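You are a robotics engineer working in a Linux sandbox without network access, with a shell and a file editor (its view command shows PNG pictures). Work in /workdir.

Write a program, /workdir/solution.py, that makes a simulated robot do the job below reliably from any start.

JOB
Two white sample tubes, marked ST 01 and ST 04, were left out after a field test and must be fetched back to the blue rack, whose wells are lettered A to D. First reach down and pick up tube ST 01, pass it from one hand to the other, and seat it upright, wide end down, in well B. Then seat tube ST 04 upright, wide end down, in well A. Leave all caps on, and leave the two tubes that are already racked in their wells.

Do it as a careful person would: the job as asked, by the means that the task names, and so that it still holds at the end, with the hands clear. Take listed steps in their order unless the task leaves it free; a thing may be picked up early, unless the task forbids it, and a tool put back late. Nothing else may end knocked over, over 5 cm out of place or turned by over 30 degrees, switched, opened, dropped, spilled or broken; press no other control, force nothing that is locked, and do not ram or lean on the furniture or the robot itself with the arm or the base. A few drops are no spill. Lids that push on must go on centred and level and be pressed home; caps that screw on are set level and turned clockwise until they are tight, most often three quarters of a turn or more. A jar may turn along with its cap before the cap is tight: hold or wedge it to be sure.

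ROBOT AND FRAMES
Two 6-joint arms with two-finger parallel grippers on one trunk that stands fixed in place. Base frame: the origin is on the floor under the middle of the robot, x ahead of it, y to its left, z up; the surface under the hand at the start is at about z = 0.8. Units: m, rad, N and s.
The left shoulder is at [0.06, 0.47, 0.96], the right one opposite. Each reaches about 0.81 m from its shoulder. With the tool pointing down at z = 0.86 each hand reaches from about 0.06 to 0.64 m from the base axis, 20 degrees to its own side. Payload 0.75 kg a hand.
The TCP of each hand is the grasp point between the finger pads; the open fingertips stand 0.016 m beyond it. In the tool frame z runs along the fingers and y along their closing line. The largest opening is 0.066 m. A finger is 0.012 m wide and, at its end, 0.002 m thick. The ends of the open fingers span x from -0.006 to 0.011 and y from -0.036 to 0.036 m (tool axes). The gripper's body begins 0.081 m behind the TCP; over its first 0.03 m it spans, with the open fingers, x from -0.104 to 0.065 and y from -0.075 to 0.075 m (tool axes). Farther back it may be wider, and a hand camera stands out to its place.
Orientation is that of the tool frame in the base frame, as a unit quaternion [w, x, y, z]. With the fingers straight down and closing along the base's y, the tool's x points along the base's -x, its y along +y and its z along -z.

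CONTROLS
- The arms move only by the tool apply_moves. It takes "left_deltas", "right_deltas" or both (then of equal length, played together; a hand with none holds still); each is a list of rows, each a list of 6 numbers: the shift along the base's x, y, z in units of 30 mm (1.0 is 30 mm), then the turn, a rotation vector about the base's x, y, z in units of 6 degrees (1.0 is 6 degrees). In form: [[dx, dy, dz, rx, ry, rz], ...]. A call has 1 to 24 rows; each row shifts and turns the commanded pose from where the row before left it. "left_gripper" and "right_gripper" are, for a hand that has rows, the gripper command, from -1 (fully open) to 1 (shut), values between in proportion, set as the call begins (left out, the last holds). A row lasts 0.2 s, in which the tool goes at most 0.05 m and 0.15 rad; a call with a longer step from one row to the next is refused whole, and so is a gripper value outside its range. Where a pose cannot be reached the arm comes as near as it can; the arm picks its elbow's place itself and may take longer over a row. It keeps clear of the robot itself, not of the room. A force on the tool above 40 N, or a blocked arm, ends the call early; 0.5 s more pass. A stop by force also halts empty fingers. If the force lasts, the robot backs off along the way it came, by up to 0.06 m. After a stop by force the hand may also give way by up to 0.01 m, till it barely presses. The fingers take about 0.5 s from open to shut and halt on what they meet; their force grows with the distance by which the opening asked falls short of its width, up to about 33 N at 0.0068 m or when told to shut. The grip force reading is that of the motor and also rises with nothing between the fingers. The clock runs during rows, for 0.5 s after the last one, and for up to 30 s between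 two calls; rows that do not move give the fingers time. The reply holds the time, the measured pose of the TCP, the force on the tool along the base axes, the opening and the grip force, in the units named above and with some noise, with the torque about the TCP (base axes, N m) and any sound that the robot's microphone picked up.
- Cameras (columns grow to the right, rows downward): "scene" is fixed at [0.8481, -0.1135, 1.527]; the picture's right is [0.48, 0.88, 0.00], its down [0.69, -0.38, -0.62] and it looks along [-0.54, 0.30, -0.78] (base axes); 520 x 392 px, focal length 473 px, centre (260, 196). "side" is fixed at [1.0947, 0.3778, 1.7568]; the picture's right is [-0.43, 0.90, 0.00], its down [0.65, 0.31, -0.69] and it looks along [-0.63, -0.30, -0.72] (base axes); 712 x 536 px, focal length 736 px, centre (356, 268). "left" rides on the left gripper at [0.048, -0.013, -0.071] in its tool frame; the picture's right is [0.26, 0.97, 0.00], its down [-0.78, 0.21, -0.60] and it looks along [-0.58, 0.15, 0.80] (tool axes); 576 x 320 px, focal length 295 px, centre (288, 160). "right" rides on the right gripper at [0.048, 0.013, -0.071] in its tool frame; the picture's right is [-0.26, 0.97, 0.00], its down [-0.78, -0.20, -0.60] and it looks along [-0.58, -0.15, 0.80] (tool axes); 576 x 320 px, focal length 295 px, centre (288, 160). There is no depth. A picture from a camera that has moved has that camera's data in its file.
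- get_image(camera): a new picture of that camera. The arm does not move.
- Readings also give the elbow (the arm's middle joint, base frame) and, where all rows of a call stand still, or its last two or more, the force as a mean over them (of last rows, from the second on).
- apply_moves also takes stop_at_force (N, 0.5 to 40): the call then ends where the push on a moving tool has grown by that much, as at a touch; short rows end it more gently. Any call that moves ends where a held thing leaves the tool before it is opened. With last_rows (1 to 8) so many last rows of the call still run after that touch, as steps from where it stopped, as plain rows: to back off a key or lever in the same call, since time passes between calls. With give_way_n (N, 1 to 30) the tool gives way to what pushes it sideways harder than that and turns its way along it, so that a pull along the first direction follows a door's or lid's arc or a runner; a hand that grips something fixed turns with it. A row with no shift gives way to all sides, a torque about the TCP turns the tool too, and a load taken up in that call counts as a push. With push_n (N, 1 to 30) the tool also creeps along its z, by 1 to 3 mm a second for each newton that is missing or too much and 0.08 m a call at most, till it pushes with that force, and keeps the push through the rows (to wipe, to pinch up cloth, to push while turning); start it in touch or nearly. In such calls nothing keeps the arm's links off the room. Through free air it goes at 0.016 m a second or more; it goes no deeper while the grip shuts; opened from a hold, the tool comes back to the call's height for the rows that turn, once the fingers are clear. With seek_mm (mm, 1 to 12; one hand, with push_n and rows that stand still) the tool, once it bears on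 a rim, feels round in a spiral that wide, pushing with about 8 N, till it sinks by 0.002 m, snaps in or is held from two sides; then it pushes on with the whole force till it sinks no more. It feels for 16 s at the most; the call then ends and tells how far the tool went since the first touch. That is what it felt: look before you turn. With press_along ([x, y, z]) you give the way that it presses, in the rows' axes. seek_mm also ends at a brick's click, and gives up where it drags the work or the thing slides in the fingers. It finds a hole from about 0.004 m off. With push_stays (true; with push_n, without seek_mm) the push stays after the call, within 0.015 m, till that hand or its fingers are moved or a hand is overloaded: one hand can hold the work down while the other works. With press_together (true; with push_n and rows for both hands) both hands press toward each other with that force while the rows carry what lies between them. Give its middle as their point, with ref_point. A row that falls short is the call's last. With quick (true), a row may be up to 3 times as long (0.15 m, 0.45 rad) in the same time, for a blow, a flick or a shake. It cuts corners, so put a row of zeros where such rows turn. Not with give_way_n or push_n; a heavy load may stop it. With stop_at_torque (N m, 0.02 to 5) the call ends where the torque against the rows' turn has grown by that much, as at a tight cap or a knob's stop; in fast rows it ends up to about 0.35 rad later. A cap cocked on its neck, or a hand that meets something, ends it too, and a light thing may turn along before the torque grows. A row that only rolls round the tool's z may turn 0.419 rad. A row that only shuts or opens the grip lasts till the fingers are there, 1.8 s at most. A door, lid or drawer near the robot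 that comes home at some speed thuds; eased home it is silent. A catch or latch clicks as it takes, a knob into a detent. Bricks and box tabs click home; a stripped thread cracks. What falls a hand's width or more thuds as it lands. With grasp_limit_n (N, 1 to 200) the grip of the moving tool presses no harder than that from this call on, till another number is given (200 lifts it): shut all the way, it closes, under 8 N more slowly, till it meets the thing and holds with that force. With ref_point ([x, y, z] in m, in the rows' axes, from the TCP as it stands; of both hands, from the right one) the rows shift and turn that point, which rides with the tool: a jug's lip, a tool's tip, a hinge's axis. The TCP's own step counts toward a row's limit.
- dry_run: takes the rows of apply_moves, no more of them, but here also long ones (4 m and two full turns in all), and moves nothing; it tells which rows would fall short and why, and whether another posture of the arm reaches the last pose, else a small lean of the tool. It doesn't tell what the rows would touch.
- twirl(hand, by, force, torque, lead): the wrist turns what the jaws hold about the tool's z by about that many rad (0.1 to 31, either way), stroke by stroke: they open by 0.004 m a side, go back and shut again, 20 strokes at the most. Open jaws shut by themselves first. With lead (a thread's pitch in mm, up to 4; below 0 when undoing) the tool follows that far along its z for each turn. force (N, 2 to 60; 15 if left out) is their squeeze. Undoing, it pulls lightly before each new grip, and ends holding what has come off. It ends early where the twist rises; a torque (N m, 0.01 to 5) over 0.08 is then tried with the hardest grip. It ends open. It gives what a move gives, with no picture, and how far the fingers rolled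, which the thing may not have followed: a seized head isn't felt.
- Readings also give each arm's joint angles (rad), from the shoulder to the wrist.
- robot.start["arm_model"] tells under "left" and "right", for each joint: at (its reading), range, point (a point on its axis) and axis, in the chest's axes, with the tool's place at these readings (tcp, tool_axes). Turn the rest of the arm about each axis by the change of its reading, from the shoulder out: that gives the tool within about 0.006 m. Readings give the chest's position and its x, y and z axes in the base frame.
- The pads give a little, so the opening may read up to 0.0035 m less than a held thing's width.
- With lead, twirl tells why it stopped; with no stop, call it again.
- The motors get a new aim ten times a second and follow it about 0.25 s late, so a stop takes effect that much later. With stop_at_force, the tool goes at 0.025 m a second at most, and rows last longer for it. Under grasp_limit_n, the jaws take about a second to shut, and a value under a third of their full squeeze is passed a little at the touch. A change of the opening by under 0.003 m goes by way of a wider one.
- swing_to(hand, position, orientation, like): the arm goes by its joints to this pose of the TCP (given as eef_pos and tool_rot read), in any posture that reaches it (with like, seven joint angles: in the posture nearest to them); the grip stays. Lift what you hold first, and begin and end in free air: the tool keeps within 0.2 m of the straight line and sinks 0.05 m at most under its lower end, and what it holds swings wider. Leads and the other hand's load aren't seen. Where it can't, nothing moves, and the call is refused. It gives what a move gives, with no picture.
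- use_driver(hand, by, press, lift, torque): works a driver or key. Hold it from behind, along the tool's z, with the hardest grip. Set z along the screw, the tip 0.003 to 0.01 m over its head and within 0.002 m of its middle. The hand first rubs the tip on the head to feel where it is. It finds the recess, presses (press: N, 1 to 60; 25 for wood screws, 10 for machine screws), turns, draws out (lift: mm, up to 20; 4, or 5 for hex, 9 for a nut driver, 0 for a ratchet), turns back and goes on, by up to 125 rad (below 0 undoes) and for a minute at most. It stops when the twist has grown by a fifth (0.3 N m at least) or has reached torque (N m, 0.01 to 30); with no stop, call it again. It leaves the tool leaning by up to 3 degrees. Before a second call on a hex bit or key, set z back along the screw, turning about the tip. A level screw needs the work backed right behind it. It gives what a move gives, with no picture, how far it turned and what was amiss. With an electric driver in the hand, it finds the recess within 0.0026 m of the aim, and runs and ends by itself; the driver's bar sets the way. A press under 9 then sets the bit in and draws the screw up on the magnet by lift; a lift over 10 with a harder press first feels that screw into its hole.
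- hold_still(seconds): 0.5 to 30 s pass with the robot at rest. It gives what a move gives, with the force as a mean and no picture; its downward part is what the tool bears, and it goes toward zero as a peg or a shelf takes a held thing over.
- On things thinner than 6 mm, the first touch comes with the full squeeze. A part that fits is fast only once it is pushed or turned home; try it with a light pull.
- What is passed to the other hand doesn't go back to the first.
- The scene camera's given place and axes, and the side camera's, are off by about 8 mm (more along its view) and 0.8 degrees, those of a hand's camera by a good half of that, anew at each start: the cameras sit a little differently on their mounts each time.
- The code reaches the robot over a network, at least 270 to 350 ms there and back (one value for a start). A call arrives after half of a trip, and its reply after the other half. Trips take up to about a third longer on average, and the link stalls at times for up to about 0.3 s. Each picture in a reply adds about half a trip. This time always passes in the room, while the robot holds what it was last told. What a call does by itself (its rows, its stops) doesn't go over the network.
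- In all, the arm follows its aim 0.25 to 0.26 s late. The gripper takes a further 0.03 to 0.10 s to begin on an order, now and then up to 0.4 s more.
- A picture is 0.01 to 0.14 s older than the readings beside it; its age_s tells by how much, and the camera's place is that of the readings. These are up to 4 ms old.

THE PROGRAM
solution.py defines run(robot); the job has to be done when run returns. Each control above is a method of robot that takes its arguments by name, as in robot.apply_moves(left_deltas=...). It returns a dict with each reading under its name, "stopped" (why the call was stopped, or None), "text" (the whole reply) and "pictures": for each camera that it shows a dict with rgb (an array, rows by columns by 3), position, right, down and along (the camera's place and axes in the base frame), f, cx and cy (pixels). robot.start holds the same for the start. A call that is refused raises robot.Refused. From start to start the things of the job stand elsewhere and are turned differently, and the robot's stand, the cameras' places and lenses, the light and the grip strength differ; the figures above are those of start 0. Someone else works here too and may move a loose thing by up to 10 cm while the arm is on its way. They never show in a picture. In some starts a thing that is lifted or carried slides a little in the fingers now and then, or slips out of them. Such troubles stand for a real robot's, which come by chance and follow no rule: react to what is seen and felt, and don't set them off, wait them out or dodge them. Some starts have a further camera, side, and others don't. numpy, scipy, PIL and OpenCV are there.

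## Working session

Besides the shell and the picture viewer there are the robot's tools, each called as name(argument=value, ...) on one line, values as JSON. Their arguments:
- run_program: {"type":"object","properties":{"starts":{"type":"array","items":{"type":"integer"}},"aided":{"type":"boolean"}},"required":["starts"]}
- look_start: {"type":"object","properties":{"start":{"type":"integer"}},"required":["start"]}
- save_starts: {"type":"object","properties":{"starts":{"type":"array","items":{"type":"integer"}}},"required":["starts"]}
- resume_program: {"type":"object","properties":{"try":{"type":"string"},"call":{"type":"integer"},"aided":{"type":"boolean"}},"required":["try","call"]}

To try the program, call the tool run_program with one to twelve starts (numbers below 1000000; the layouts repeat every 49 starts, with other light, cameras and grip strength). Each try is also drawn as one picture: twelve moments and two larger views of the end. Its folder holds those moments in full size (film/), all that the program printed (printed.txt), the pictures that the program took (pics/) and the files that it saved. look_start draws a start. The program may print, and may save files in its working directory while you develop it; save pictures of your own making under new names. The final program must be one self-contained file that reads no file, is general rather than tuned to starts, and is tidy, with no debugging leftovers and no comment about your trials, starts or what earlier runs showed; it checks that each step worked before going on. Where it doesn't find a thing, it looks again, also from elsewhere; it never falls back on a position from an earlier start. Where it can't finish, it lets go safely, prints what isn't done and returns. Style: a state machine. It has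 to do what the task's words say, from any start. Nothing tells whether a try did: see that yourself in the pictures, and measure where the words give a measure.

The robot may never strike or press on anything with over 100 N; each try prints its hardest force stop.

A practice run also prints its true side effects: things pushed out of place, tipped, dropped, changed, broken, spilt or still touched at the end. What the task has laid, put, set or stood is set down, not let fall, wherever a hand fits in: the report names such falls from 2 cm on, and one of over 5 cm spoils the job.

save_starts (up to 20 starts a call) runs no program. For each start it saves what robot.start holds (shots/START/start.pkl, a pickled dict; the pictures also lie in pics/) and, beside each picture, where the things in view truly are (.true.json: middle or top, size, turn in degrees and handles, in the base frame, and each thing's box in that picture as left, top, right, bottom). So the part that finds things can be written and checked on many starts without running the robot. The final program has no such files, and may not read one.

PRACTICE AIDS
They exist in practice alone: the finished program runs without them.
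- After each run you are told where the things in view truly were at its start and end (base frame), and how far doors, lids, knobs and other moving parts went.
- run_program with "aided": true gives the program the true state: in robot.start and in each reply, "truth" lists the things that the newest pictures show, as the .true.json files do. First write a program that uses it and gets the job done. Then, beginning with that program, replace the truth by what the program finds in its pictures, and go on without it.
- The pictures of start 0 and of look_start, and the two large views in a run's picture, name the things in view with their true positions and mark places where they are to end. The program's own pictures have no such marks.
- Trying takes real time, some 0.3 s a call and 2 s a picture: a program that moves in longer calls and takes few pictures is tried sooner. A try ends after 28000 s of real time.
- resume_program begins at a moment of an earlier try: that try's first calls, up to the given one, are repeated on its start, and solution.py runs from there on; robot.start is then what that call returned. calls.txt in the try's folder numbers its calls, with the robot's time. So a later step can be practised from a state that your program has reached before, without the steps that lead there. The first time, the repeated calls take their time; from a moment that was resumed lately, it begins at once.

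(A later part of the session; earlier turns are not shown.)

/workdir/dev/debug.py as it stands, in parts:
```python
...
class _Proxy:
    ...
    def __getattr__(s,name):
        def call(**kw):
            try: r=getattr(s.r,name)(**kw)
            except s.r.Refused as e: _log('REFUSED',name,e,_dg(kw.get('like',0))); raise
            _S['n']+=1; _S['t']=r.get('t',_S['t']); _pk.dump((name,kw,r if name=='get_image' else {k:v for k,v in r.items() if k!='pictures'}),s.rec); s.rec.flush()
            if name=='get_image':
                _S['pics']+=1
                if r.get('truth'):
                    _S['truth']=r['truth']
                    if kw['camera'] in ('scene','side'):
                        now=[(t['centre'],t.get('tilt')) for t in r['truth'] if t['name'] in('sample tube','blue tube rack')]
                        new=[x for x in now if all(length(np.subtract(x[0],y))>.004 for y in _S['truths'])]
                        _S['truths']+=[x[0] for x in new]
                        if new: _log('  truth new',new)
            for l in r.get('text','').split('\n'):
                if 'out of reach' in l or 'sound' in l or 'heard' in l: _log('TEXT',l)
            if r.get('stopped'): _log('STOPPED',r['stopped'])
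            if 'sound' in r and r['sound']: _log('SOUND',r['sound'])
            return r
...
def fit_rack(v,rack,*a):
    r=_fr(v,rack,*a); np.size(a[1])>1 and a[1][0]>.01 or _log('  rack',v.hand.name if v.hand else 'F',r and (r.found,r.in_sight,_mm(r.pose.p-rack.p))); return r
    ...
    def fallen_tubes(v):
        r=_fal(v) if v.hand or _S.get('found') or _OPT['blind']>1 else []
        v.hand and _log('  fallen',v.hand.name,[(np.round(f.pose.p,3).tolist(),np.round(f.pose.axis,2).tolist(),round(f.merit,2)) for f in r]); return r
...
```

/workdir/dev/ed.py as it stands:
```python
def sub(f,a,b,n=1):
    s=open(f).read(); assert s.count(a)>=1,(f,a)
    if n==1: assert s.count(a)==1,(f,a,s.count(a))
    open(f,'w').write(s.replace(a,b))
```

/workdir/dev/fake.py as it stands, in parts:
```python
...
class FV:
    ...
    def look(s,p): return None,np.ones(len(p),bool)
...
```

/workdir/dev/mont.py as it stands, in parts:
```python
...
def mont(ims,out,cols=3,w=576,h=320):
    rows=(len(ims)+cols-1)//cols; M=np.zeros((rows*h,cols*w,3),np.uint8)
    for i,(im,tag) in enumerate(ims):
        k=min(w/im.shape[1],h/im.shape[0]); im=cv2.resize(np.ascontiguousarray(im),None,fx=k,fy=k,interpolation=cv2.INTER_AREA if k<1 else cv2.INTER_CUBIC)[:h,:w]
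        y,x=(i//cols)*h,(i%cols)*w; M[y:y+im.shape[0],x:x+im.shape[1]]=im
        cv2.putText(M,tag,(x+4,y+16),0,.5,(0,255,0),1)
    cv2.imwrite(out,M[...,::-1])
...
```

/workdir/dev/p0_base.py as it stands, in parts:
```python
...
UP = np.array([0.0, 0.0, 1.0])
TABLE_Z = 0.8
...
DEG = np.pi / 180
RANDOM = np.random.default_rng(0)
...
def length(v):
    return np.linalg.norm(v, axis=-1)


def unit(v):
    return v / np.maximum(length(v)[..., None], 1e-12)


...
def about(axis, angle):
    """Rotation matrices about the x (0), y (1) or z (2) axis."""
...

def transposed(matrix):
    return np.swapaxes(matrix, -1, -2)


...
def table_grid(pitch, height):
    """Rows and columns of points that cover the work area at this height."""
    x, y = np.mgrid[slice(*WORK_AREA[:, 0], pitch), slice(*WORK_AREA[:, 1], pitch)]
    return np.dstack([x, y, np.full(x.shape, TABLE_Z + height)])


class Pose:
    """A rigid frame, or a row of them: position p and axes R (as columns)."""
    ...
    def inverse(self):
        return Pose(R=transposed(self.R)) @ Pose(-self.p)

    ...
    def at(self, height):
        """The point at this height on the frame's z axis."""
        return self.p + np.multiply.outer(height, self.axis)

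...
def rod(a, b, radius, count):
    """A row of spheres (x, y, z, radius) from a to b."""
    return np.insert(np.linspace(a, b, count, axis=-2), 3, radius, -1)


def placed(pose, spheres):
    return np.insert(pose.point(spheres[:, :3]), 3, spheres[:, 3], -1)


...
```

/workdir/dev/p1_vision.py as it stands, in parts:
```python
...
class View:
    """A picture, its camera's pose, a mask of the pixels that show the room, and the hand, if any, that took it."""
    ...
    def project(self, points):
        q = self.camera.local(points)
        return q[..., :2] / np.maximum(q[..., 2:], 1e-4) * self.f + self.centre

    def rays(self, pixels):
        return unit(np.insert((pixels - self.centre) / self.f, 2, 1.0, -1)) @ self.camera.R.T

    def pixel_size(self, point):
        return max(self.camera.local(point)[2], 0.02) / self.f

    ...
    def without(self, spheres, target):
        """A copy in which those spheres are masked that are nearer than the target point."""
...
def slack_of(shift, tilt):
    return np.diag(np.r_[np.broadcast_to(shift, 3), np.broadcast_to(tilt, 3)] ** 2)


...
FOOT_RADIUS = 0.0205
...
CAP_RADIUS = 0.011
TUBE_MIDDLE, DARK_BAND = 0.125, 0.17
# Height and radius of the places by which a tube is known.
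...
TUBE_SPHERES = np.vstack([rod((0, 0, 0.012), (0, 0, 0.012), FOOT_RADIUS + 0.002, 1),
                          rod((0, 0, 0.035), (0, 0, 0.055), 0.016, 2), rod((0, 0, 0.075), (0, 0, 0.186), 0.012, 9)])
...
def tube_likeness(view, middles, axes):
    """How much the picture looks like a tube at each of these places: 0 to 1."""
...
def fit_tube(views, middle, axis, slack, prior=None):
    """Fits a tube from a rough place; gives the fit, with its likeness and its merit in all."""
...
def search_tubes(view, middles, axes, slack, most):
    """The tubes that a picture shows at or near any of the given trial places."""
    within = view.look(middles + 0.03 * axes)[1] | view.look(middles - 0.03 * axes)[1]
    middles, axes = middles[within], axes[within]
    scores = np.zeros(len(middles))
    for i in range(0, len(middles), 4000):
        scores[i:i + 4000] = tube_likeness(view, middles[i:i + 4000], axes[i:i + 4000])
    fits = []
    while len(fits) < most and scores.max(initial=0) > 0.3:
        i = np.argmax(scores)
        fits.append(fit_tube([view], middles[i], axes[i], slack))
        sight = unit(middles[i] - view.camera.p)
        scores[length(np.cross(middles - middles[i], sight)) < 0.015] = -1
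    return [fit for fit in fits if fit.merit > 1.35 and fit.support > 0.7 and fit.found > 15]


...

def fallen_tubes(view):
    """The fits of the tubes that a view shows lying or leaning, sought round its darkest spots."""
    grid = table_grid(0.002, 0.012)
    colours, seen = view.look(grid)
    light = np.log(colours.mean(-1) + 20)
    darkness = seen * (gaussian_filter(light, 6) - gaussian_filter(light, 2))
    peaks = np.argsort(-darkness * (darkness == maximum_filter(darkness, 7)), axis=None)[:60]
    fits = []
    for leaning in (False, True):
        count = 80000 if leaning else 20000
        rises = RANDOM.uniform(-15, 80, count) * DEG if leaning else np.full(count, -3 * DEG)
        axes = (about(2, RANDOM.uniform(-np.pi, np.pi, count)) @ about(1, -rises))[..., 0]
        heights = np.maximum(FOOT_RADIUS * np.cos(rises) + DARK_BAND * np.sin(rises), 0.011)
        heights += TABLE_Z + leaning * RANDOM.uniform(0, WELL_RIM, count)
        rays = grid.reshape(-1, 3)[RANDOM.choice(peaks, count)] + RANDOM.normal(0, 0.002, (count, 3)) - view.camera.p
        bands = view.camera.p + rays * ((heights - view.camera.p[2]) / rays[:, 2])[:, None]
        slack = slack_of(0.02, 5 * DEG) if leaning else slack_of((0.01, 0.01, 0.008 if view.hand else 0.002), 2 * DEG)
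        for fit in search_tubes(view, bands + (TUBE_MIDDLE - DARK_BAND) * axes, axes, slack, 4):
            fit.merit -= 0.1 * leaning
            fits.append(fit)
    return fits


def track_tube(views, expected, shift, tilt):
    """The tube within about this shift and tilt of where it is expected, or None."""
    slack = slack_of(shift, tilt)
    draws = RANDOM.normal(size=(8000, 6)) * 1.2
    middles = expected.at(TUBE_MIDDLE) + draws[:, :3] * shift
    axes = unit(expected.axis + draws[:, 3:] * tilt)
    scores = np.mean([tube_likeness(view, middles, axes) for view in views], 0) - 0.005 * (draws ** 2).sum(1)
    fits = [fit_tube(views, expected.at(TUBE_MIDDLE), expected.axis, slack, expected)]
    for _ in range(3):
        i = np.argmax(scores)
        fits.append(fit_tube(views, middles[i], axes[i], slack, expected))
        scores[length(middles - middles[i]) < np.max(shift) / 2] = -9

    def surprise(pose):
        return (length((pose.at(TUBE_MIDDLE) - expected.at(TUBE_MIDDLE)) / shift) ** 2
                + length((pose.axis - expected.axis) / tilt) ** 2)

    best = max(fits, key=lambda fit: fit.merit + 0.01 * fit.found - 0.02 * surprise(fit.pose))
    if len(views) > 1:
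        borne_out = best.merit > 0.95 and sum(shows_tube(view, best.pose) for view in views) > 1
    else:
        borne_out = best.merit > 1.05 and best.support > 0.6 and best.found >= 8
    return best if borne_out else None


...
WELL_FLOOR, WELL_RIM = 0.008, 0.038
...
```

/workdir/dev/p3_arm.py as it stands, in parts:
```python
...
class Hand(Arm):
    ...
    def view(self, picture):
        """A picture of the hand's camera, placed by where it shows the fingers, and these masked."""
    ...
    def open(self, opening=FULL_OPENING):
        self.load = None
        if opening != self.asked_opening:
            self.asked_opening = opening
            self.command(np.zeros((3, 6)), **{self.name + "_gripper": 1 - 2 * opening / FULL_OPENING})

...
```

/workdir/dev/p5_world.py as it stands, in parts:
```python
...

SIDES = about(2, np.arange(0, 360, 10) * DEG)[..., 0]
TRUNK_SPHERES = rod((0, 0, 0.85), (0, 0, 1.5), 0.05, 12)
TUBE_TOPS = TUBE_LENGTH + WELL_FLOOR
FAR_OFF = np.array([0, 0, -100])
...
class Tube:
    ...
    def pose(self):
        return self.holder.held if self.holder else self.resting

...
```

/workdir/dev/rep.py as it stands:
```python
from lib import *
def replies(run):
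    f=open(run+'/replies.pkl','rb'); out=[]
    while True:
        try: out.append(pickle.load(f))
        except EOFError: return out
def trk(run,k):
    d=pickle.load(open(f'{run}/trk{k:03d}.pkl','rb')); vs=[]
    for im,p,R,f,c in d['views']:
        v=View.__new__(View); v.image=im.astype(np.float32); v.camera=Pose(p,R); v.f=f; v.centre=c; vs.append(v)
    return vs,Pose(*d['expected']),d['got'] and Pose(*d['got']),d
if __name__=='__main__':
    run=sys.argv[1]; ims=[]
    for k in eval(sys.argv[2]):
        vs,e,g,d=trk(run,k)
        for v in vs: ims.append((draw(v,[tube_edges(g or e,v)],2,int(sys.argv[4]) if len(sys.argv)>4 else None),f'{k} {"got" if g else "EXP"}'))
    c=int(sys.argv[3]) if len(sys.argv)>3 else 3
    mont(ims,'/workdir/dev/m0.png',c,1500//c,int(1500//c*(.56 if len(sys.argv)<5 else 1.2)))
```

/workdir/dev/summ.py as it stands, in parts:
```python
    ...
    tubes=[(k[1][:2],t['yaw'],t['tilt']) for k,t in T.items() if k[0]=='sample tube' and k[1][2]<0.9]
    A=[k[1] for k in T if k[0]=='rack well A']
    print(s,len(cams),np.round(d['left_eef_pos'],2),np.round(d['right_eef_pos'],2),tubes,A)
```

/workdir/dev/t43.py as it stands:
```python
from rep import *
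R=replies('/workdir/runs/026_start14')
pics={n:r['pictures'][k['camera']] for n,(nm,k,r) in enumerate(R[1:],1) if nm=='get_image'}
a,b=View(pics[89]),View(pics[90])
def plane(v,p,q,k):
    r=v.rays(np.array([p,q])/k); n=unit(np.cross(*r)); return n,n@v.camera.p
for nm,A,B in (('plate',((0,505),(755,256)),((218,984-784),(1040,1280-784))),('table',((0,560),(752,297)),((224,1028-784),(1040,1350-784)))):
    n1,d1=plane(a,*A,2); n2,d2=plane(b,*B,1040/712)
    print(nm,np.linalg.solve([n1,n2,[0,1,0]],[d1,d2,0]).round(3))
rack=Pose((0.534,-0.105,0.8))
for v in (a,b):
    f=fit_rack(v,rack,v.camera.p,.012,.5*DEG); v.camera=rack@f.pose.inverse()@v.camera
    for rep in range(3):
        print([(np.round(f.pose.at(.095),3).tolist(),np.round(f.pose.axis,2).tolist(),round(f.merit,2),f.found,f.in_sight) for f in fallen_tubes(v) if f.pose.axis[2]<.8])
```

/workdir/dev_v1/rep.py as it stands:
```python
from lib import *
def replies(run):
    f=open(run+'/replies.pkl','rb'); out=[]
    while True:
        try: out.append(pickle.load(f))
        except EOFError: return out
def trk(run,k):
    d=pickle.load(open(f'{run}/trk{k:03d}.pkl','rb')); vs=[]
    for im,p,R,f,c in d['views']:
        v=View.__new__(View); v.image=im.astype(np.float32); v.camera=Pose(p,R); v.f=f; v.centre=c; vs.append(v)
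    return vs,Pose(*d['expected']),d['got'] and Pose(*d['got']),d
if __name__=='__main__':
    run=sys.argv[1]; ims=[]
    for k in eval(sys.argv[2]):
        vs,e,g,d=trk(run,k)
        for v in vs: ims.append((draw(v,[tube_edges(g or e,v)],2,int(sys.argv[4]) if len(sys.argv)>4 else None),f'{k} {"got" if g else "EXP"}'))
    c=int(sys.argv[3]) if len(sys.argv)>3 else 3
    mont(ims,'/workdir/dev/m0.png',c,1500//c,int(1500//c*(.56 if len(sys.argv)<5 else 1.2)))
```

```bash
cd /workdir/dev; cat t25.py; echo ----; cat t31.py; grep -l "TEST DROP" ../runs/*/log.txt | tr '\n' ' '; cat >> t43.py <<'E'
a,b=View(pics[89]),View(pics[90])
for z in (.82,.833,.845):
    for v,px in ((a,np.array([755,256])/2),(b,np.array([218,200])/(1040/712))):
        r=v.rays(px[None])[0]; print(z,(v.camera.p+r*(z-v.camera.p[2])/r[2]).round(3))
E
python t43.py | tail -6
```

```text
import os; os.environ['OMP_NUM_THREADS']='1'; os.environ['OPENBLAS_NUM_THREADS']='1'
from lib import *
cv2.setNumThreads(1)
class Still:
    class Refused(Exception): pass
    def __init__(s,n,noside):
        s.start=start(n)
        if noside: s.start['pictures'].pop('side',None)
    def get_image(s,camera): return s.start
if __name__=='__main__':
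  noside=int(sys.argv[1]); out=[]
  for n in eval(sys.argv[2]):
    r=Still(n,noside); w=World(r); rack,loose=truth(n); views=list(w.fixed_views()); T=time.time()
    ok=w.find_rack(views)
    if not ok: print(n,'no rack'); continue
    w.tubes=[Tube(),Tube()]
    fits=[fit for view in views for fit in standing_tubes(view.without(w.arm_spheres(view),FAR_OFF))]
    ok=w.find_tubes(views,False); off=w.rack.p-rack.p
    errs=[round(1000*min(length(t.pose.p-off-p) for p,_ in loose)) if not t.lost else None for t in w.tubes]
    tp=[p+off for p,_ in loose]+[t.pose.p for t in w.racked]
    fp=[round(f.merit,2) for f in fits if min(length((f.pose.p-p)[:2]) for p in tp)>.035]
    ff=[(round(f.merit,2),np.round(f.pose.at(.125),2).tolist(),round(f.pose.axis[2],2)) for view in views for f in fallen_tubes(w.unblocked(view,FAR_OFF))]
    st=[];mv=[]
    for t in w.resting():
        for v in views:
            vv=w.view_of(v,t)
            if w.stays(v,t) is None: continue
            f=fit_tube([vv],t.middle,t.pose.axis,slack_of(.004,DEG),t.pose); st.append((f.merit,1000*length(f.pose.at(.125)-t.middle),n))
            if t in w.tubes:
                for k in range(3):
                    a=RANDOM.uniform(0,7); d=RANDOM.uniform(.02,.1); p=t.pose.shifted(d*np.array([np.cos(a),np.sin(a),0]))
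                    f=fit_tube([vv],p.at(.125),p.axis,slack_of(.004,DEG),p); mv.append((f.merit*(length(f.pose.p-p.p)<.012),d))
    out.append((st,mv))
    if not ok or max(e or 0 for e in errs)>8 or fp or ff or length(off)>.035 or abs(w.rack.R[1,0])>.03: print(n,len(views),'off',np.round(off[:2]*1000),'yaw %.1f'%(np.arcsin(w.rack.R[1,0])/DEG),errs,'fp',fp,'fallen',ff,flush=True)
  st=np.concatenate([o[0] for o in out]); mv=np.array([m for o in out for m in o[1]])
  print('stay',len(st),np.round(st[np.argsort(st[:,0])[:6]],2).tolist(),np.round(st[np.argsort(-st[:,1])[:6]],1).tolist(),'moved',len(mv),np.round(mv[np.argsort(-mv[:,0])[:8]],2).tolist())
----
from fake import *
def st3(w):
    w.tubes[0].resting=tube_pose(np.array([.323,.029,.816])+.03*unit(np.array([.026,.087,-.004])),np.array([.026,.087,-.004])); return 'st3'
def near(x,y):
    def f(w): w.tubes[1].resting=Pose(well_pose(w.rack,'B').p*[1,1,0]+[x,y,TABLE_Z]); return 'near %s %s'%(x,y)
    return f
if sys.argv[1]=='0':
    trial(3,st3)
    for x,y in ((-.08,0),(-.08,.04),(-.1,-.04),(-.08,.08),(-.12,.02)): trial(7,near(x,y))
else:
    for x,y in ((0,.13),(-.05,.12),(-.15,-.02),(-.18,0),(-.14,.05),(-.11,.09)): trial(7,near(x,y))
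../runs/015_start44/log.txt ../runs/015_start45/log.txt ../runs/015_start46/log.txt ../runs/018_start3/log.txt ../runs/018_start47/log.txt ../runs/018_start48/log.txt ../runs/018_start7/log.txt ../runs/019_start1/log.txt ../runs/019_start10/log.txt ../runs/019_start5/log.txt ../runs/019_start8/log.txt ../runs/026_start14/log.txt ../runs/026_start27/log.txt ../runs/026_start3/log.txt 0.82 [0.193 0.596 0.82 ]
0.82 [ 0.177 -0.594  0.82 ]
0.833 [0.212 0.575 0.833]
0.833 [ 0.195 -0.569  0.833]
0.845 [0.23  0.555 0.845]
0.845 [ 0.212 -0.545  0.845]
```

```bash
cd /workdir/dev; cat > t44.py <<'E'
import os; os.environ['OMP_NUM_THREADS']='1'; os.environ['OPENBLAS_NUM_THREADS']='1'
from rep import *
cv2.setNumThreads(1)
import re
# bench of pictures with fallen tubes
if not os.path.exists('fallen.pkl'):
    B=[]
    for log in sorted(glob.glob('/workdir/runs/*/log.txt')):
        run=os.path.dirname(log)
        if 'TEST DROP' not in open(log).read() or not os.path.exists(run+'/replies.pkl'): continue
        R=replies(run); last={}
        for n,(nm,k,r) in enumerate(R[1:],1):
            if nm!='get_image' or k['camera'] not in('scene','side') or not r.get('truth'): continue
            f=[t for t in r['truth'] if t['name']=='sample tube' and t['centre'][2]<.86 and t.get('tilt',0)>40]
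            A=[t['top'] for t in r['truth'] if t['name']=='rack well A']
            if f and A and min(r['left_eef_pos'][2],r['right_eef_pos'][2])>1.1:
                key=(k['camera'],tuple(np.round(f[0]['centre'],2)))
                if key in last: continue
                last[key]=1
                B.append((run[-11:],n,k['camera'],r['pictures'][k['camera']],f[0],A[0],[t['centre'] for t in r['truth'] if t['name']=='sample tube' and t not in f]))
    pickle.dump(B,open('fallen.pkl','wb'))
B=pickle.load(open('fallen.pkl','rb'))
for name,n,cam,pic,t,A,others in B:
    v=View(pic); rack=Pose(np.array(A)-[0,.099,.008]); f=fit_rack(v,rack,v.camera.p,.012,.5*DEG)
    if f: v.camera=rack@f.pose.inverse()@v.camera
    v=v.without(np.vstack([placed(Pose(np.array(c)-.095*UP),TUBE_SPHERES[1:]) for c in others]),FAR_OFF); out=[]
    for rep in range(4):
        fs=fallen_tubes(v); b=max(fs,key=lambda f:f.merit,default=None)
        out.append(b and round(1000*length(b.pose.at(.095)-t['centre'])))
    print(name,n,cam,t['centre'],t['tilt'],out,flush=True)
E
python t44.py
```

```text
Traceback (most recent call last):
  File "/workdir/dev/t44.py", line 16, in <module>
    if f and A and min(r['left_eef_pos'][2],r['right_eef_pos'][2])>1.1:
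                       ~^^^^^^^^^^^^^^^^
KeyError: 'left_eef_pos'
```

```bash
cd /workdir/dev; python - <<'E'
s=open('t44.py').read()
s=s.replace("            if nm!='get_image' or","            if 'left_eef_pos' in r: st=r\n            if nm!='get_image' or").replace("min(r['left_eef_pos'][2],r['right_eef_pos'][2])","min(st['left_eef_pos'][2],st['right_eef_pos'][2])")
open('t44.py','w').write(s)
E
python t44.py
```

```text
018_start47 148 scene [0.39, 0.236, 0.816] 93 [3, 3, 4, 4]
018_start47 149 side [0.39, 0.236, 0.816] 93 [1, 1, 1, 1]
/019_start8 35 scene [0.555, 0.298, 0.816] 93 [None, None, 2, 2]
/019_start8 36 side [0.555, 0.298, 0.816] 93 [None, None, None, None]
026_start14 89 scene [0.239, 0.035, 0.813] 95 [None, None, None, None]
026_start14 90 side [0.239, 0.035, 0.813] 95 [47, 74, 7, None]
026_start27 88 scene [0.339, 0.11, 0.816] 93 [None, None, None, None]
026_start27 89 side [0.339, 0.11, 0.816] 93 [None, None, None, 308]
```

```bash
cd /workdir/dev; sed -i "s/if f and A and min(st\['left_eef_pos'\]\[2\],st\['right_eef_pos'\]\[2\])>1.1:/if f and A and min(length(np.subtract(st[h+'_eef_pos'],f[0]['centre'])) for h in('left','right'))>.17:/" t44.py; rm fallen.pkl; python t44.py; cat > t45.py <<'E'
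from rep import *
B=pickle.load(open('fallen.pkl','rb')); ims=[]
for name,n,cam,pic,t,A,others in B:
    v=View(pic); c=v.project(np.array([t['centre']]))[0].astype(int); r=int(.14/v.pixel_size(np.array(t['centre'])))
    im=np.pad(v.image[...,:3].astype(np.uint8),((200,200),(200,200),(0,0)))[c[1]+200-r:c[1]+200+r,c[0]+200-r:c[0]+200+r]
    ims.append((np.ascontiguousarray(im),f'{name[-7:]} {n} {cam}'))
print(B[0][4])
mont(ims,'m0.png',5,320,320)
E
python t45.py
```

```text
/018_start3 69 scene [0.323, 0.029, 0.816] 93 [85, 3, 2, 4]
/018_start3 70 side [0.323, 0.029, 0.816] 93 [3, None, None, None]
018_start47 66 scene [0.296, 0.014, 0.816] 93 [242, 242, 242, 242]
018_start47 67 side [0.296, 0.014, 0.816] 93 [241, 241, 241, 241]
018_start47 95 scene [0.39, 0.236, 0.816] 93 [4, None, 4, 5]
018_start47 96 side [0.39, 0.236, 0.816] 93 [2, 3, 3, 3]
018_start48 71 scene [0.299, 0.08, 0.816] 93 [4, 4, 4, 4]
018_start48 72 side [0.299, 0.08, 0.816] 93 [None, None, None, None]
/018_start7 70 scene [0.358, 0.146, 0.816] 93 [90, 11, 7, 7]
/018_start7 71 side [0.358, 0.146, 0.816] 93 [2, None, None, 6]
/019_start8 35 scene [0.555, 0.298, 0.816] 93 [2, None, 2, 2]
/019_start8 36 side [0.555, 0.298, 0.816] 93 [None, None, None, None]
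026_start14 78 scene [0.239, 0.035, 0.813] 95 [None, None, None, None]
026_start14 79 side [0.239, 0.035, 0.813] 95 [None, 3, None, None]
026_start27 77 scene [0.339, 0.11, 0.816] 93 [None, None, None, None]
026_start27 78 side [0.339, 0.11, 0.816] 93 [None, None, None, None]
{'name': 'sample tube', 'centre': [0.323, 0.029, 0.816], 'size': [0.041, 0.041, 0.19], 'yaw': -30.0, 'tilt': 93, 'foot_top_z': [0.787, 0.844]}
```

View /workdir/dev/m0.png

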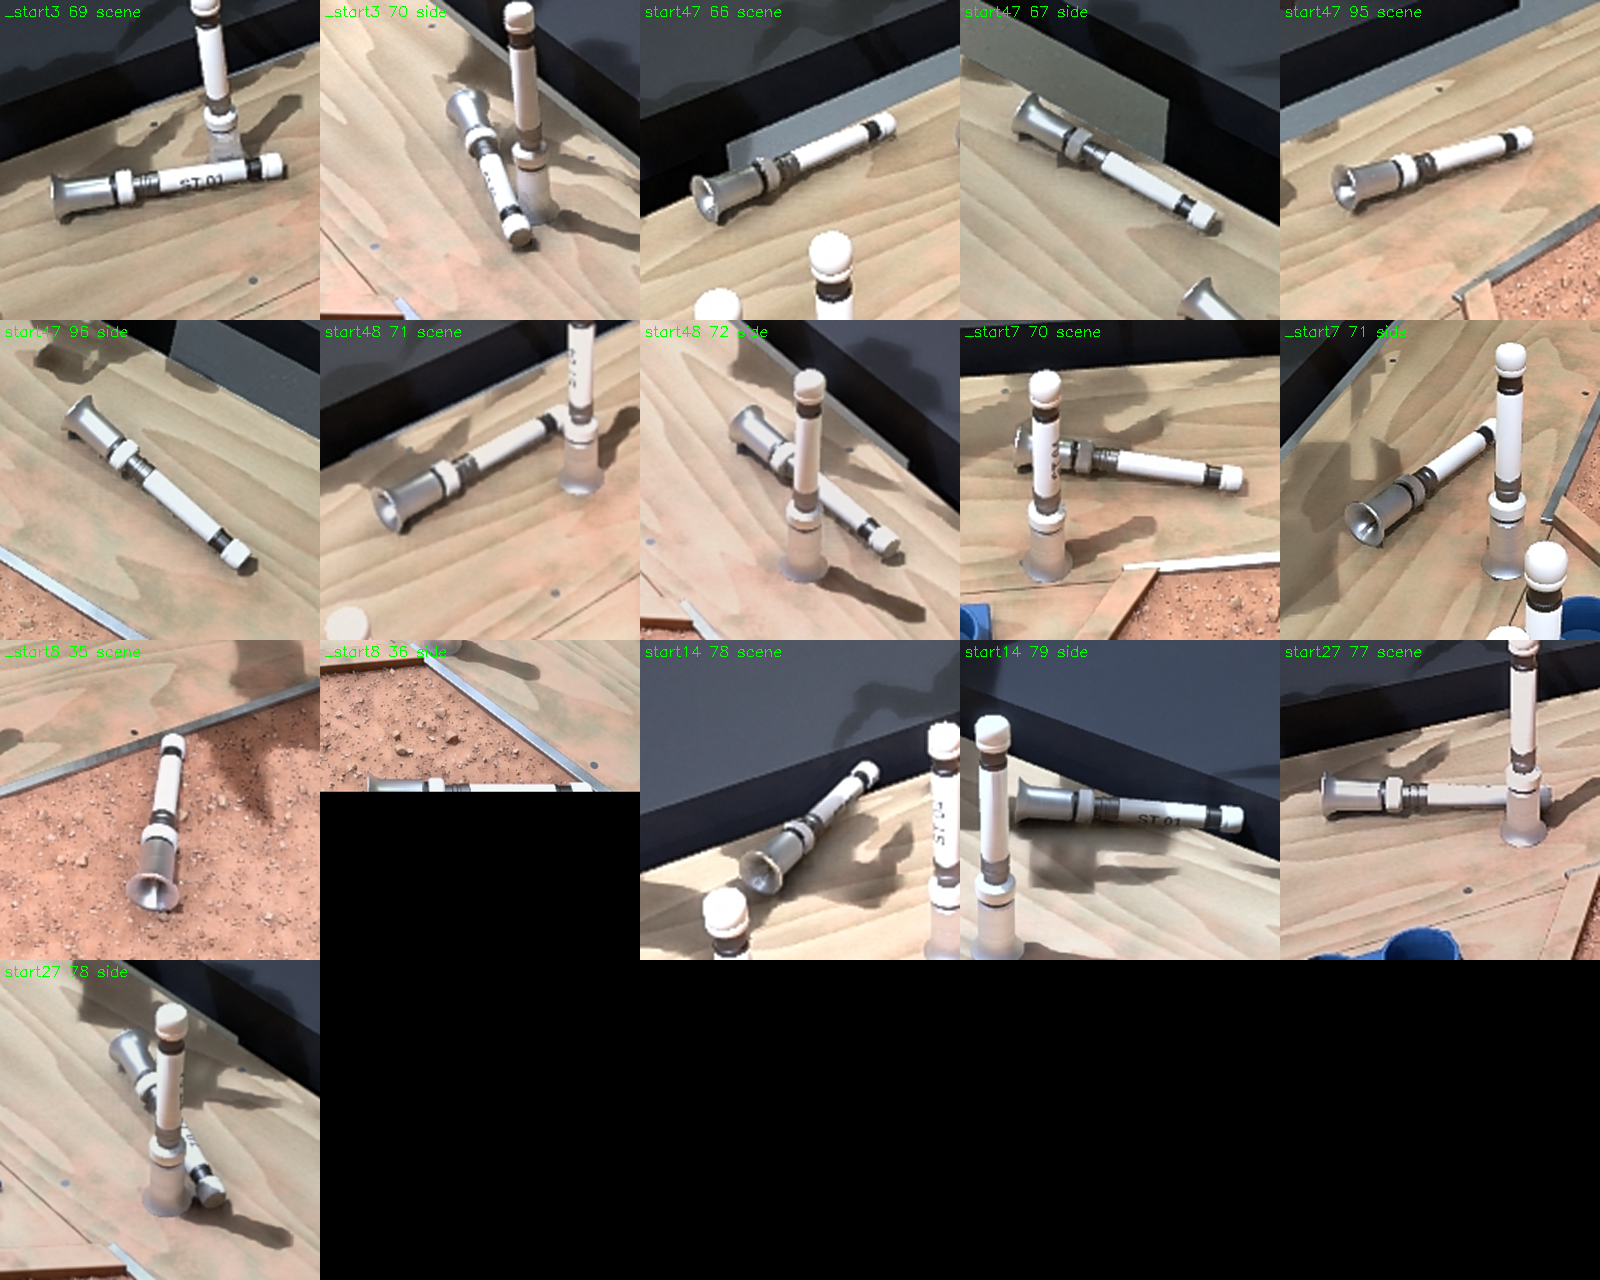

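```bash
cd /workdir/dev; cat > t46.py <<'E'
from rep import *
B=pickle.load(open('fallen.pkl','rb'))
for name,n,cam,pic,t,A,others in B:
    v=View(pic); rack=Pose(np.array(A)-[0,.099,.008]); f=fit_rack(v,rack,v.camera.p,.012,.5*DEG)
    if f: v.camera=rack@f.pose.inverse()@v.camera
    v=v.without(np.vstack([placed(Pose(np.array(c)-.095*UP),TUBE_SPHERES[1:]) for c in others if c[2]>.87]),FAR_OFF)
    axes=(about(2,np.arange(0,360,1.)*DEG)@about(1,(t['tilt']-90)*DEG))[...,0]; mids=np.array(t['centre'])+.03*axes
    s=tube_likeness(v,mids,axes); i=s.argmax(); fs=[fit_tube([v],mids[i],axes[i],slack_of((.01,.01,.002),2*DEG)) for _ in range(3)]
    grid = table_grid(0.002, 0.012); colours, seen = v.look(grid); light = np.log(colours.mean(-1) + 20)
    darkness = seen * (gaussian_filter(light, 6) - gaussian_filter(light, 2))
    peaks = grid.reshape(-1,3)[np.argsort(-darkness * (darkness == maximum_filter(darkness, 7)), axis=None)[:400]]
    r=[]
    for h in (.17,.072,.05):
        d=length((peaks-fs[0].pose.at(h))[:,:2]); r.append((int(d.argmin()),round(d.min()*1000)))
    print(name,n,cam,'%.2f'%s[i],[(round(float(f.likeness),2),f.found,f.in_sight) for f in fs],r)
E
python t46.py
```

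```text
/018_start3 69 scene 0.94 [(0.95, 33, 38), (0.99, 22, 30), (0.97, 22, 30)] [(18, 7), (15, 8), (24, 12)]
/018_start3 70 side 0.93 [(0.91, 29, 36), (0.91, 29, 36), (0.91, 29, 36)] [(60, 11), (57, 11), (57, 18)]
018_start47 66 scene 0.91 [(0.91, 24, 30), (0.91, 24, 30), (0.91, 24, 30)] [(5, 8), (55, 10), (53, 9)]
018_start47 67 side 0.88 [(0.7, 34, 38), (0.69, 34, 38), (0.69, 34, 38)] [(88, 7), (30, 12), (111, 6)]
018_start47 95 scene 1.00 [(0.98, 26, 30), (0.98, 27, 30), (0.98, 27, 30)] [(14, 9), (24, 14), (112, 19)]
018_start47 96 side 0.85 [(0.81, 35, 38), (0.81, 35, 38), (0.81, 35, 38)] [(56, 6), (15, 11), (108, 12)]
018_start48 71 scene 0.94 [(0.84, 23, 29), (0.84, 23, 29), (0.84, 23, 29)] [(5, 6), (31, 13), (151, 8)]
018_start48 72 side 0.60 [(0.49, 25, 30), (0.49, 25, 30), (0.49, 25, 30)] [(7, 8), (37, 13), (37, 27)]
/018_start7 70 scene 0.79 [(0.64, 28, 34), (0.64, 28, 34), (0.64, 28, 34)] [(2, 9), (11, 12), (63, 4)]
/018_start7 71 side 0.83 [(0.69, 23, 27), (0.69, 23, 27), (0.69, 23, 27)] [(0, 12), (33, 11), (25, 18)]
/019_start8 35 scene 0.88 [(0.83, 27, 30), (0.83, 27, 30), (0.83, 27, 30)] [(10, 11), (89, 7), (89, 15)]
/019_start8 36 side 0.41 [(0.03, 7, 15), (0.03, 7, 15), (-0.01, 10, 15)] [(103, 9), (323, 32), (323, 52)]
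026_start14 78 scene 0.97 [(0.89, 24, 30), (0.89, 24, 30), (0.89, 24, 30)] [(92, 7), (95, 6), (95, 18)]
026_start14 79 side 0.92 [(0.92, 24, 30), (0.92, 24, 30), (0.92, 24, 30)] [(44, 13), (34, 19), (82, 7)]
026_start27 77 scene 0.58 [(0.53, 24, 28), (0.53, 24, 28), (0.52, 24, 28)] [(33, 27), (38, 14), (134, 4)]
026_start27 78 side 0.38 [(0.25, 20, 22), (0.25, 20, 22), (0.25, 20, 22)] [(45, 8), (43, 10), (43, 18)]
```

```bash
cd /workdir/dev; cp p1_vision.py old/p1_vision_026.py; python - <<'E'
from ed import sub
s=open('p1_vision.py').read()
a=s.index('def fallen_tubes(view):'); b=s.index('def track_tube(')
new='''def band_spots(view, count):
    """Points just over the table where a view most plainly shows something dark between two whites."""
    grid = table_grid(0.002, 0.02)
    colours, seen = view.look(grid)
    white = np.where(seen, np.log(colours.min(-1) + 20), np.nan)
    flanks = [np.minimum(np.roll(white, step, (0, 1)), np.roll(white, -step, (0, 1)))
              for step in np.round(7 * SIDES[:18:2, :2]).astype(int)]
    contrast = gaussian_filter(np.nan_to_num(np.fmax.reduce(flanks) - white), 1)
    return grid.reshape(-1, 3)[np.argsort(-contrast * (contrast == maximum_filter(contrast, 5)), axis=None)[:count]]


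def fallen_tubes(view):
    """The fits of the tubes that a view shows lying or leaning, sought round what may be their bands."""
    spots, count, fits = band_spots(view, 60), 80000, []
    for leaning in (False, True):
        rises = RANDOM.uniform(-15, 80, count) * DEG if leaning else np.full(count, -3 * DEG)
        axes = (about(2, RANDOM.uniform(-np.pi, np.pi, count)) @ about(1, -rises))[..., 0]
        bands = RANDOM.choice(TUBE_BANDS, count)
        heights = np.maximum(FOOT_RADIUS * np.cos(rises) + bands * np.sin(rises), 0.011)
        heights += TABLE_Z + leaning * RANDOM.uniform(0, WELL_RIM, count)
        rays = RANDOM.choice(spots, count) + RANDOM.normal(0, 0.003, (count, 3)) - view.camera.p
        places = view.camera.p + rays * ((heights - view.camera.p[2]) / rays[:, 2])[:, None]
        slack = slack_of(0.02, 5 * DEG) if leaning else slack_of((0.01, 0.01, 0.008 if view.hand else 0.002), 2 * DEG)
        for fit in search_tubes(view, places + (TUBE_MIDDLE - bands[:, None]) * axes, axes, slack, 4):
            fit.merit -= 0.2 * leaning
            fits.append(fit)
    return fits


'''
open('p1_vision.py','w').write(s[:a]+new+s[b:])
sub('p1_vision.py','TUBE_MIDDLE, DARK_BAND = 0.125, 0.17','TUBE_MIDDLE, TUBE_BANDS = 0.125, (0.076, 0.17)')
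sub('p5_world.py','SIDES = about(2, np.arange(0, 360, 10) * DEG)[..., 0]\n','')
sub('p0_base.py','''def transposed(matrix):''','''SIDES = about(2, np.arange(0, 360, 10) * DEG)[..., 0]  # level directions all round


def transposed(matrix):''')
E
grep -n "DARK_BAND" p*.py; time python t44.py
```

```text
/018_start3 69 scene [0.323, 0.029, 0.816] 93 [4, 2, 75, 1]
/018_start3 70 side [0.323, 0.029, 0.816] 93 [3, 3, 3, 4]
018_start47 66 scene [0.296, 0.014, 0.816] 93 [241, 242, 242, 242]
018_start47 67 side [0.296, 0.014, 0.816] 93 [241, 241, 240, 241]
018_start47 95 scene [0.39, 0.236, 0.816] 93 [3, 4, 3, 3]
018_start47 96 side [0.39, 0.236, 0.816] 93 [2, 3, 2, 2]
018_start48 71 scene [0.299, 0.08, 0.816] 93 [3, 4, 3, 3]
018_start48 72 side [0.299, 0.08, 0.816] 93 [None, None, None, None]
/018_start7 70 scene [0.358, 0.146, 0.816] 93 [2, 1, 1, 1]
/018_start7 71 side [0.358, 0.146, 0.816] 93 [6, 65, 10, None]
/019_start8 35 scene [0.555, 0.298, 0.816] 93 [2, None, None, 2]
/019_start8 36 side [0.555, 0.298, 0.816] 93 [None, None, None, None]
026_start14 78 scene [0.239, 0.035, 0.813] 95 [8, 9, 8, 8]
026_start14 79 side [0.239, 0.035, 0.813] 95 [3, 3, 1, 2]
026_start27 77 scene [0.339, 0.11, 0.816] 93 [None, None, 6, None]
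026_start27 78 side [0.339, 0.11, 0.816] 93 [None, None, None, None]
real	2m14.153s
user	2m8.991s
sys	0m5.115s
```

```bash
cd /workdir/dev; cat > t47.py <<'E'
from rep import *
B=pickle.load(open('fallen.pkl','rb'))
_ft=fit_tube
def fit_tube(views,m,a,slack,prior=None):
    f=_ft(views,m,a,slack,prior); LOG.append((round(1000*length(m-.03*a-T)),round(1000*length(f.pose.at(.095)-T)),round(float(f.likeness),2),f.found,f.in_sight)); return f
for name,n,cam,pic,t,A,others in B:
    if (name[-6:],n) not in (('start3',69),('start7',71),('start8',35),('tart48',72),('tart27',77)): continue
    v=View(pic); rack=Pose(np.array(A)-[0,.099,.008]); f=fit_rack(v,rack,v.camera.p,.012,.5*DEG); T=np.array(t['centre'])
    if f: v.camera=rack@f.pose.inverse()@v.camera
    v=v.without(np.vstack([placed(Pose(np.array(c)-.095*UP),TUBE_SPHERES[1:]) for c in others if c[2]>.87]),FAR_OFF)
    axes=(about(2,np.arange(0,360,1.)*DEG)@about(1,(t['tilt']-90)*DEG))[...,0]; mids=T+.03*axes
    i=tube_likeness(v,mids,axes).argmax(); sp=band_spots(v,200); r=[]
    for h in (.17,.076):
        d=length(np.cross(sp-(T+(h-.095)*axes[i]),unit(T-v.camera.p))); r.append([(int(j),round(d[j]*1000)) for j in np.nonzero(d<.012)[0]])
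    print(name,n,cam,r)
    for rep in range(4):
        LOG=[]; fallen_tubes(v); print('   ',[l for l in LOG if l[0]<110])
E
python t47.py
```

```text
/018_start3 69 scene [[(1, 1)], [(9, 4), (12, 11), (16, 10)]]
    []
    []
    []
    []
018_start48 72 side [[(27, 6), (49, 9)], []]
    []
    []
    []
    []
/018_start7 71 side [[(0, 10)], [(3, 9), (21, 11)]]
    []
    []
    []
    []
/019_start8 35 scene [[(2, 7), (73, 10)], [(9, 9), (13, 9), (72, 9)]]
    []
    []
    []
    []
026_start27 77 scene [[], [(23, 10), (26, 5)]]
    []
    []
    []
    []
```

```bash
cd /workdir/dev; sed -i 's/^for name,n,cam/import lib; lib.fit_tube=fit_tube\nfor name,n,cam/' t47.py; python t47.py
```

```text
/018_start3 69 scene [[(1, 1)], [(9, 4), (12, 11), (16, 10)]]
    [(4, 4, 0.95, 31, 38), (53, 52, 0.63, 9, 34), (26, 29, 0.02, 16, 30), (86, 97, 0.61, 21, 38), (80, 76, 0.5, 13, 26)]
    [(4, 2, 0.97, 32, 38), (44, 51, 0.67, 11, 34), (26, 31, -0.18, 15, 30), (8, 7, 0.96, 31, 38)]
    [(4, 4, 0.99, 25, 38), (46, 52, 0.53, 15, 35), (30, 27, 0.52, 18, 30), (63, 75, 0.95, 33, 38), (35, 37, 0.65, 11, 35), (90, 86, 0.49, 25, 38)]
    [(2, 1, 0.97, 31, 38), (55, 52, 0.61, 10, 34), (48, 51, 0.59, 17, 38), (43, 3, 0.98, 30, 38), (30, 39, 0.71, 14, 36), (28, 31, 0.43, 18, 30)]
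018_start48 72 side [[(27, 6), (49, 9)], []]
    [(6, 2, 0.5, 25, 30)]
    [(92, 86, 0.4, 14, 38), (5, 2, 0.5, 25, 30)]
    []
    []
/018_start7 71 side [[(0, 10)], [(3, 9), (21, 11)]]
    [(67, 68, 0.8, 19, 28), (65, 66, 0.33, 10, 38), (50, 48, 0.29, 14, 32), (48, 11, 0.69, 22, 27), (96, 91, 0.59, 19, 38)]
    [(9, 6, 0.69, 23, 27), (102, 108, 0.33, 10, 30), (77, 80, 0.33, 12, 38), (57, 49, 0.8, 14, 28), (74, 85, 0.76, 20, 38)]
    [(67, 68, 0.75, 19, 27), (65, 66, 0.33, 10, 38), (64, 60, 0.51, 11, 32)]
    [(64, 68, 0.84, 20, 28), (65, 64, 0.36, 10, 38), (77, 80, 0.38, 13, 38), (104, 108, 0.25, 12, 30), (61, 62, 0.36, 15, 29), (14, 10, 0.69, 23, 27)]
/019_start8 35 scene [[(2, 7), (73, 10)], [(9, 9), (13, 9), (72, 9)]]
    [(6, 2, 0.83, 27, 30), (57, 58, 0.62, 21, 38)]
    [(2, 2, 0.83, 27, 30), (51, 32, 0.46, 27, 38)]
    [(5, 2, 0.83, 27, 30), (89, 86, 0.31, 14, 30), (100, 113, 0.75, 21, 38), (57, 58, 0.58, 19, 38), (46, 47, 0.59, 13, 38)]
    [(3, 2, 0.83, 27, 30), (32, 27, 0.28, 19, 38), (40, 48, 0.9, 22, 38)]
026_start27 77 scene [[], [(23, 10), (26, 5)]]
    [(6, 7, 0.5, 18, 28), (27, 33, 0.01, 14, 24), (81, 89, 0.38, 19, 30)]
    [(5, 2, 0.63, 14, 20), (27, 25, 0.4, 14, 22)]
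    [(6, 2, 0.63, 13, 20), (100, 115, 0.41, 18, 32)]
    [(7, 5, 0.41, 14, 22)]
```

```bash
cd /workdir/dev; python - <<'E'
from ed import sub
sub('p1_vision.py','''        fits.append(fit_tube([view], middles[i], axes[i], slack))
''','''        fits.append(max((fit_tube([view], middles[i], axes[i], slack) for _ in range(2)), key=lambda fit: fit.merit))
''')
sub('p5_world.py','''TRUNK_SPHERES = rod((0, 0, 0.85), (0, 0, 1.5), 0.05, 12)
''','''TRUNK_SPHERES = np.vstack([rod((0, 0, 0.85), (0, 0, 1.5), 0.05, 12),                   # its post
                           rod((0.165, -0.36, 0.795), (0.165, 0.36, 0.795), 0.052, 13)])  # the edge of its deck
''')
E
(python t44.py > t44.out &) ; python t25.py 0 'range(49)'; cat t44.out
```

```text
stay 384 [[0.87, 0.87, 6.0], [0.98, 1.54, 3.0], [1.04, 0.71, 10.0], [1.28, 0.22, 4.0], [1.32, 1.67, 34.0], [1.39, 1.23, 33.0]] [[1.7, 5.7, 7.0], [1.8, 5.0, 7.0], [1.7, 4.2, 31.0], [1.8, 4.1, 46.0], [1.8, 3.5, 35.0], [1.9, 3.5, 33.0]] moved 582 [[1.1, 0.02], [1.01, 0.09], [1.0, 0.02], [0.99, 0.09], [0.95, 0.08], [0.94, 0.04], [0.93, 0.08], [0.92, 0.02]]
/018_start3 69 scene [0.323, 0.029, 0.816] 93 [4, 1, 2, 1]
/018_start3 70 side [0.323, 0.029, 0.816] 93 [3, 3, 3, 4]
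018_start47 66 scene [0.296, 0.014, 0.816] 93 [242, 242, 242, 241]
018_start47 67 side [0.296, 0.014, 0.816] 93 [241, 240, 241, 241]
018_start47 95 scene [0.39, 0.236, 0.816] 93 [5, 4, 3, 3]
018_start47 96 side [0.39, 0.236, 0.816] 93 [3, 2, 3, 2]
018_start48 71 scene [0.299, 0.08, 0.816] 93 [4, 3, 4, 4]
018_start48 72 side [0.299, 0.08, 0.816] 93 [None, None, None, None]
/018_start7 70 scene [0.358, 0.146, 0.816] 93 [1, 1, 1, 1]
/018_start7 71 side [0.358, 0.146, 0.816] 93 [68, None, None, 68]
/019_start8 35 scene [0.555, 0.298, 0.816] 93 [2, 2, None, 2]
/019_start8 36 side [0.555, 0.298, 0.816] 93 [None, None, None, None]
026_start14 78 scene [0.239, 0.035, 0.813] 95 [9, 8, 71, 9]
026_start14 79 side [0.239, 0.035, 0.813] 95 [1, 2, 1, 4]
026_start27 77 scene [0.339, 0.11, 0.816] 93 [None, None, None, None]
026_start27 78 side [0.339, 0.11, 0.816] 93 [None, None, None, None]
```

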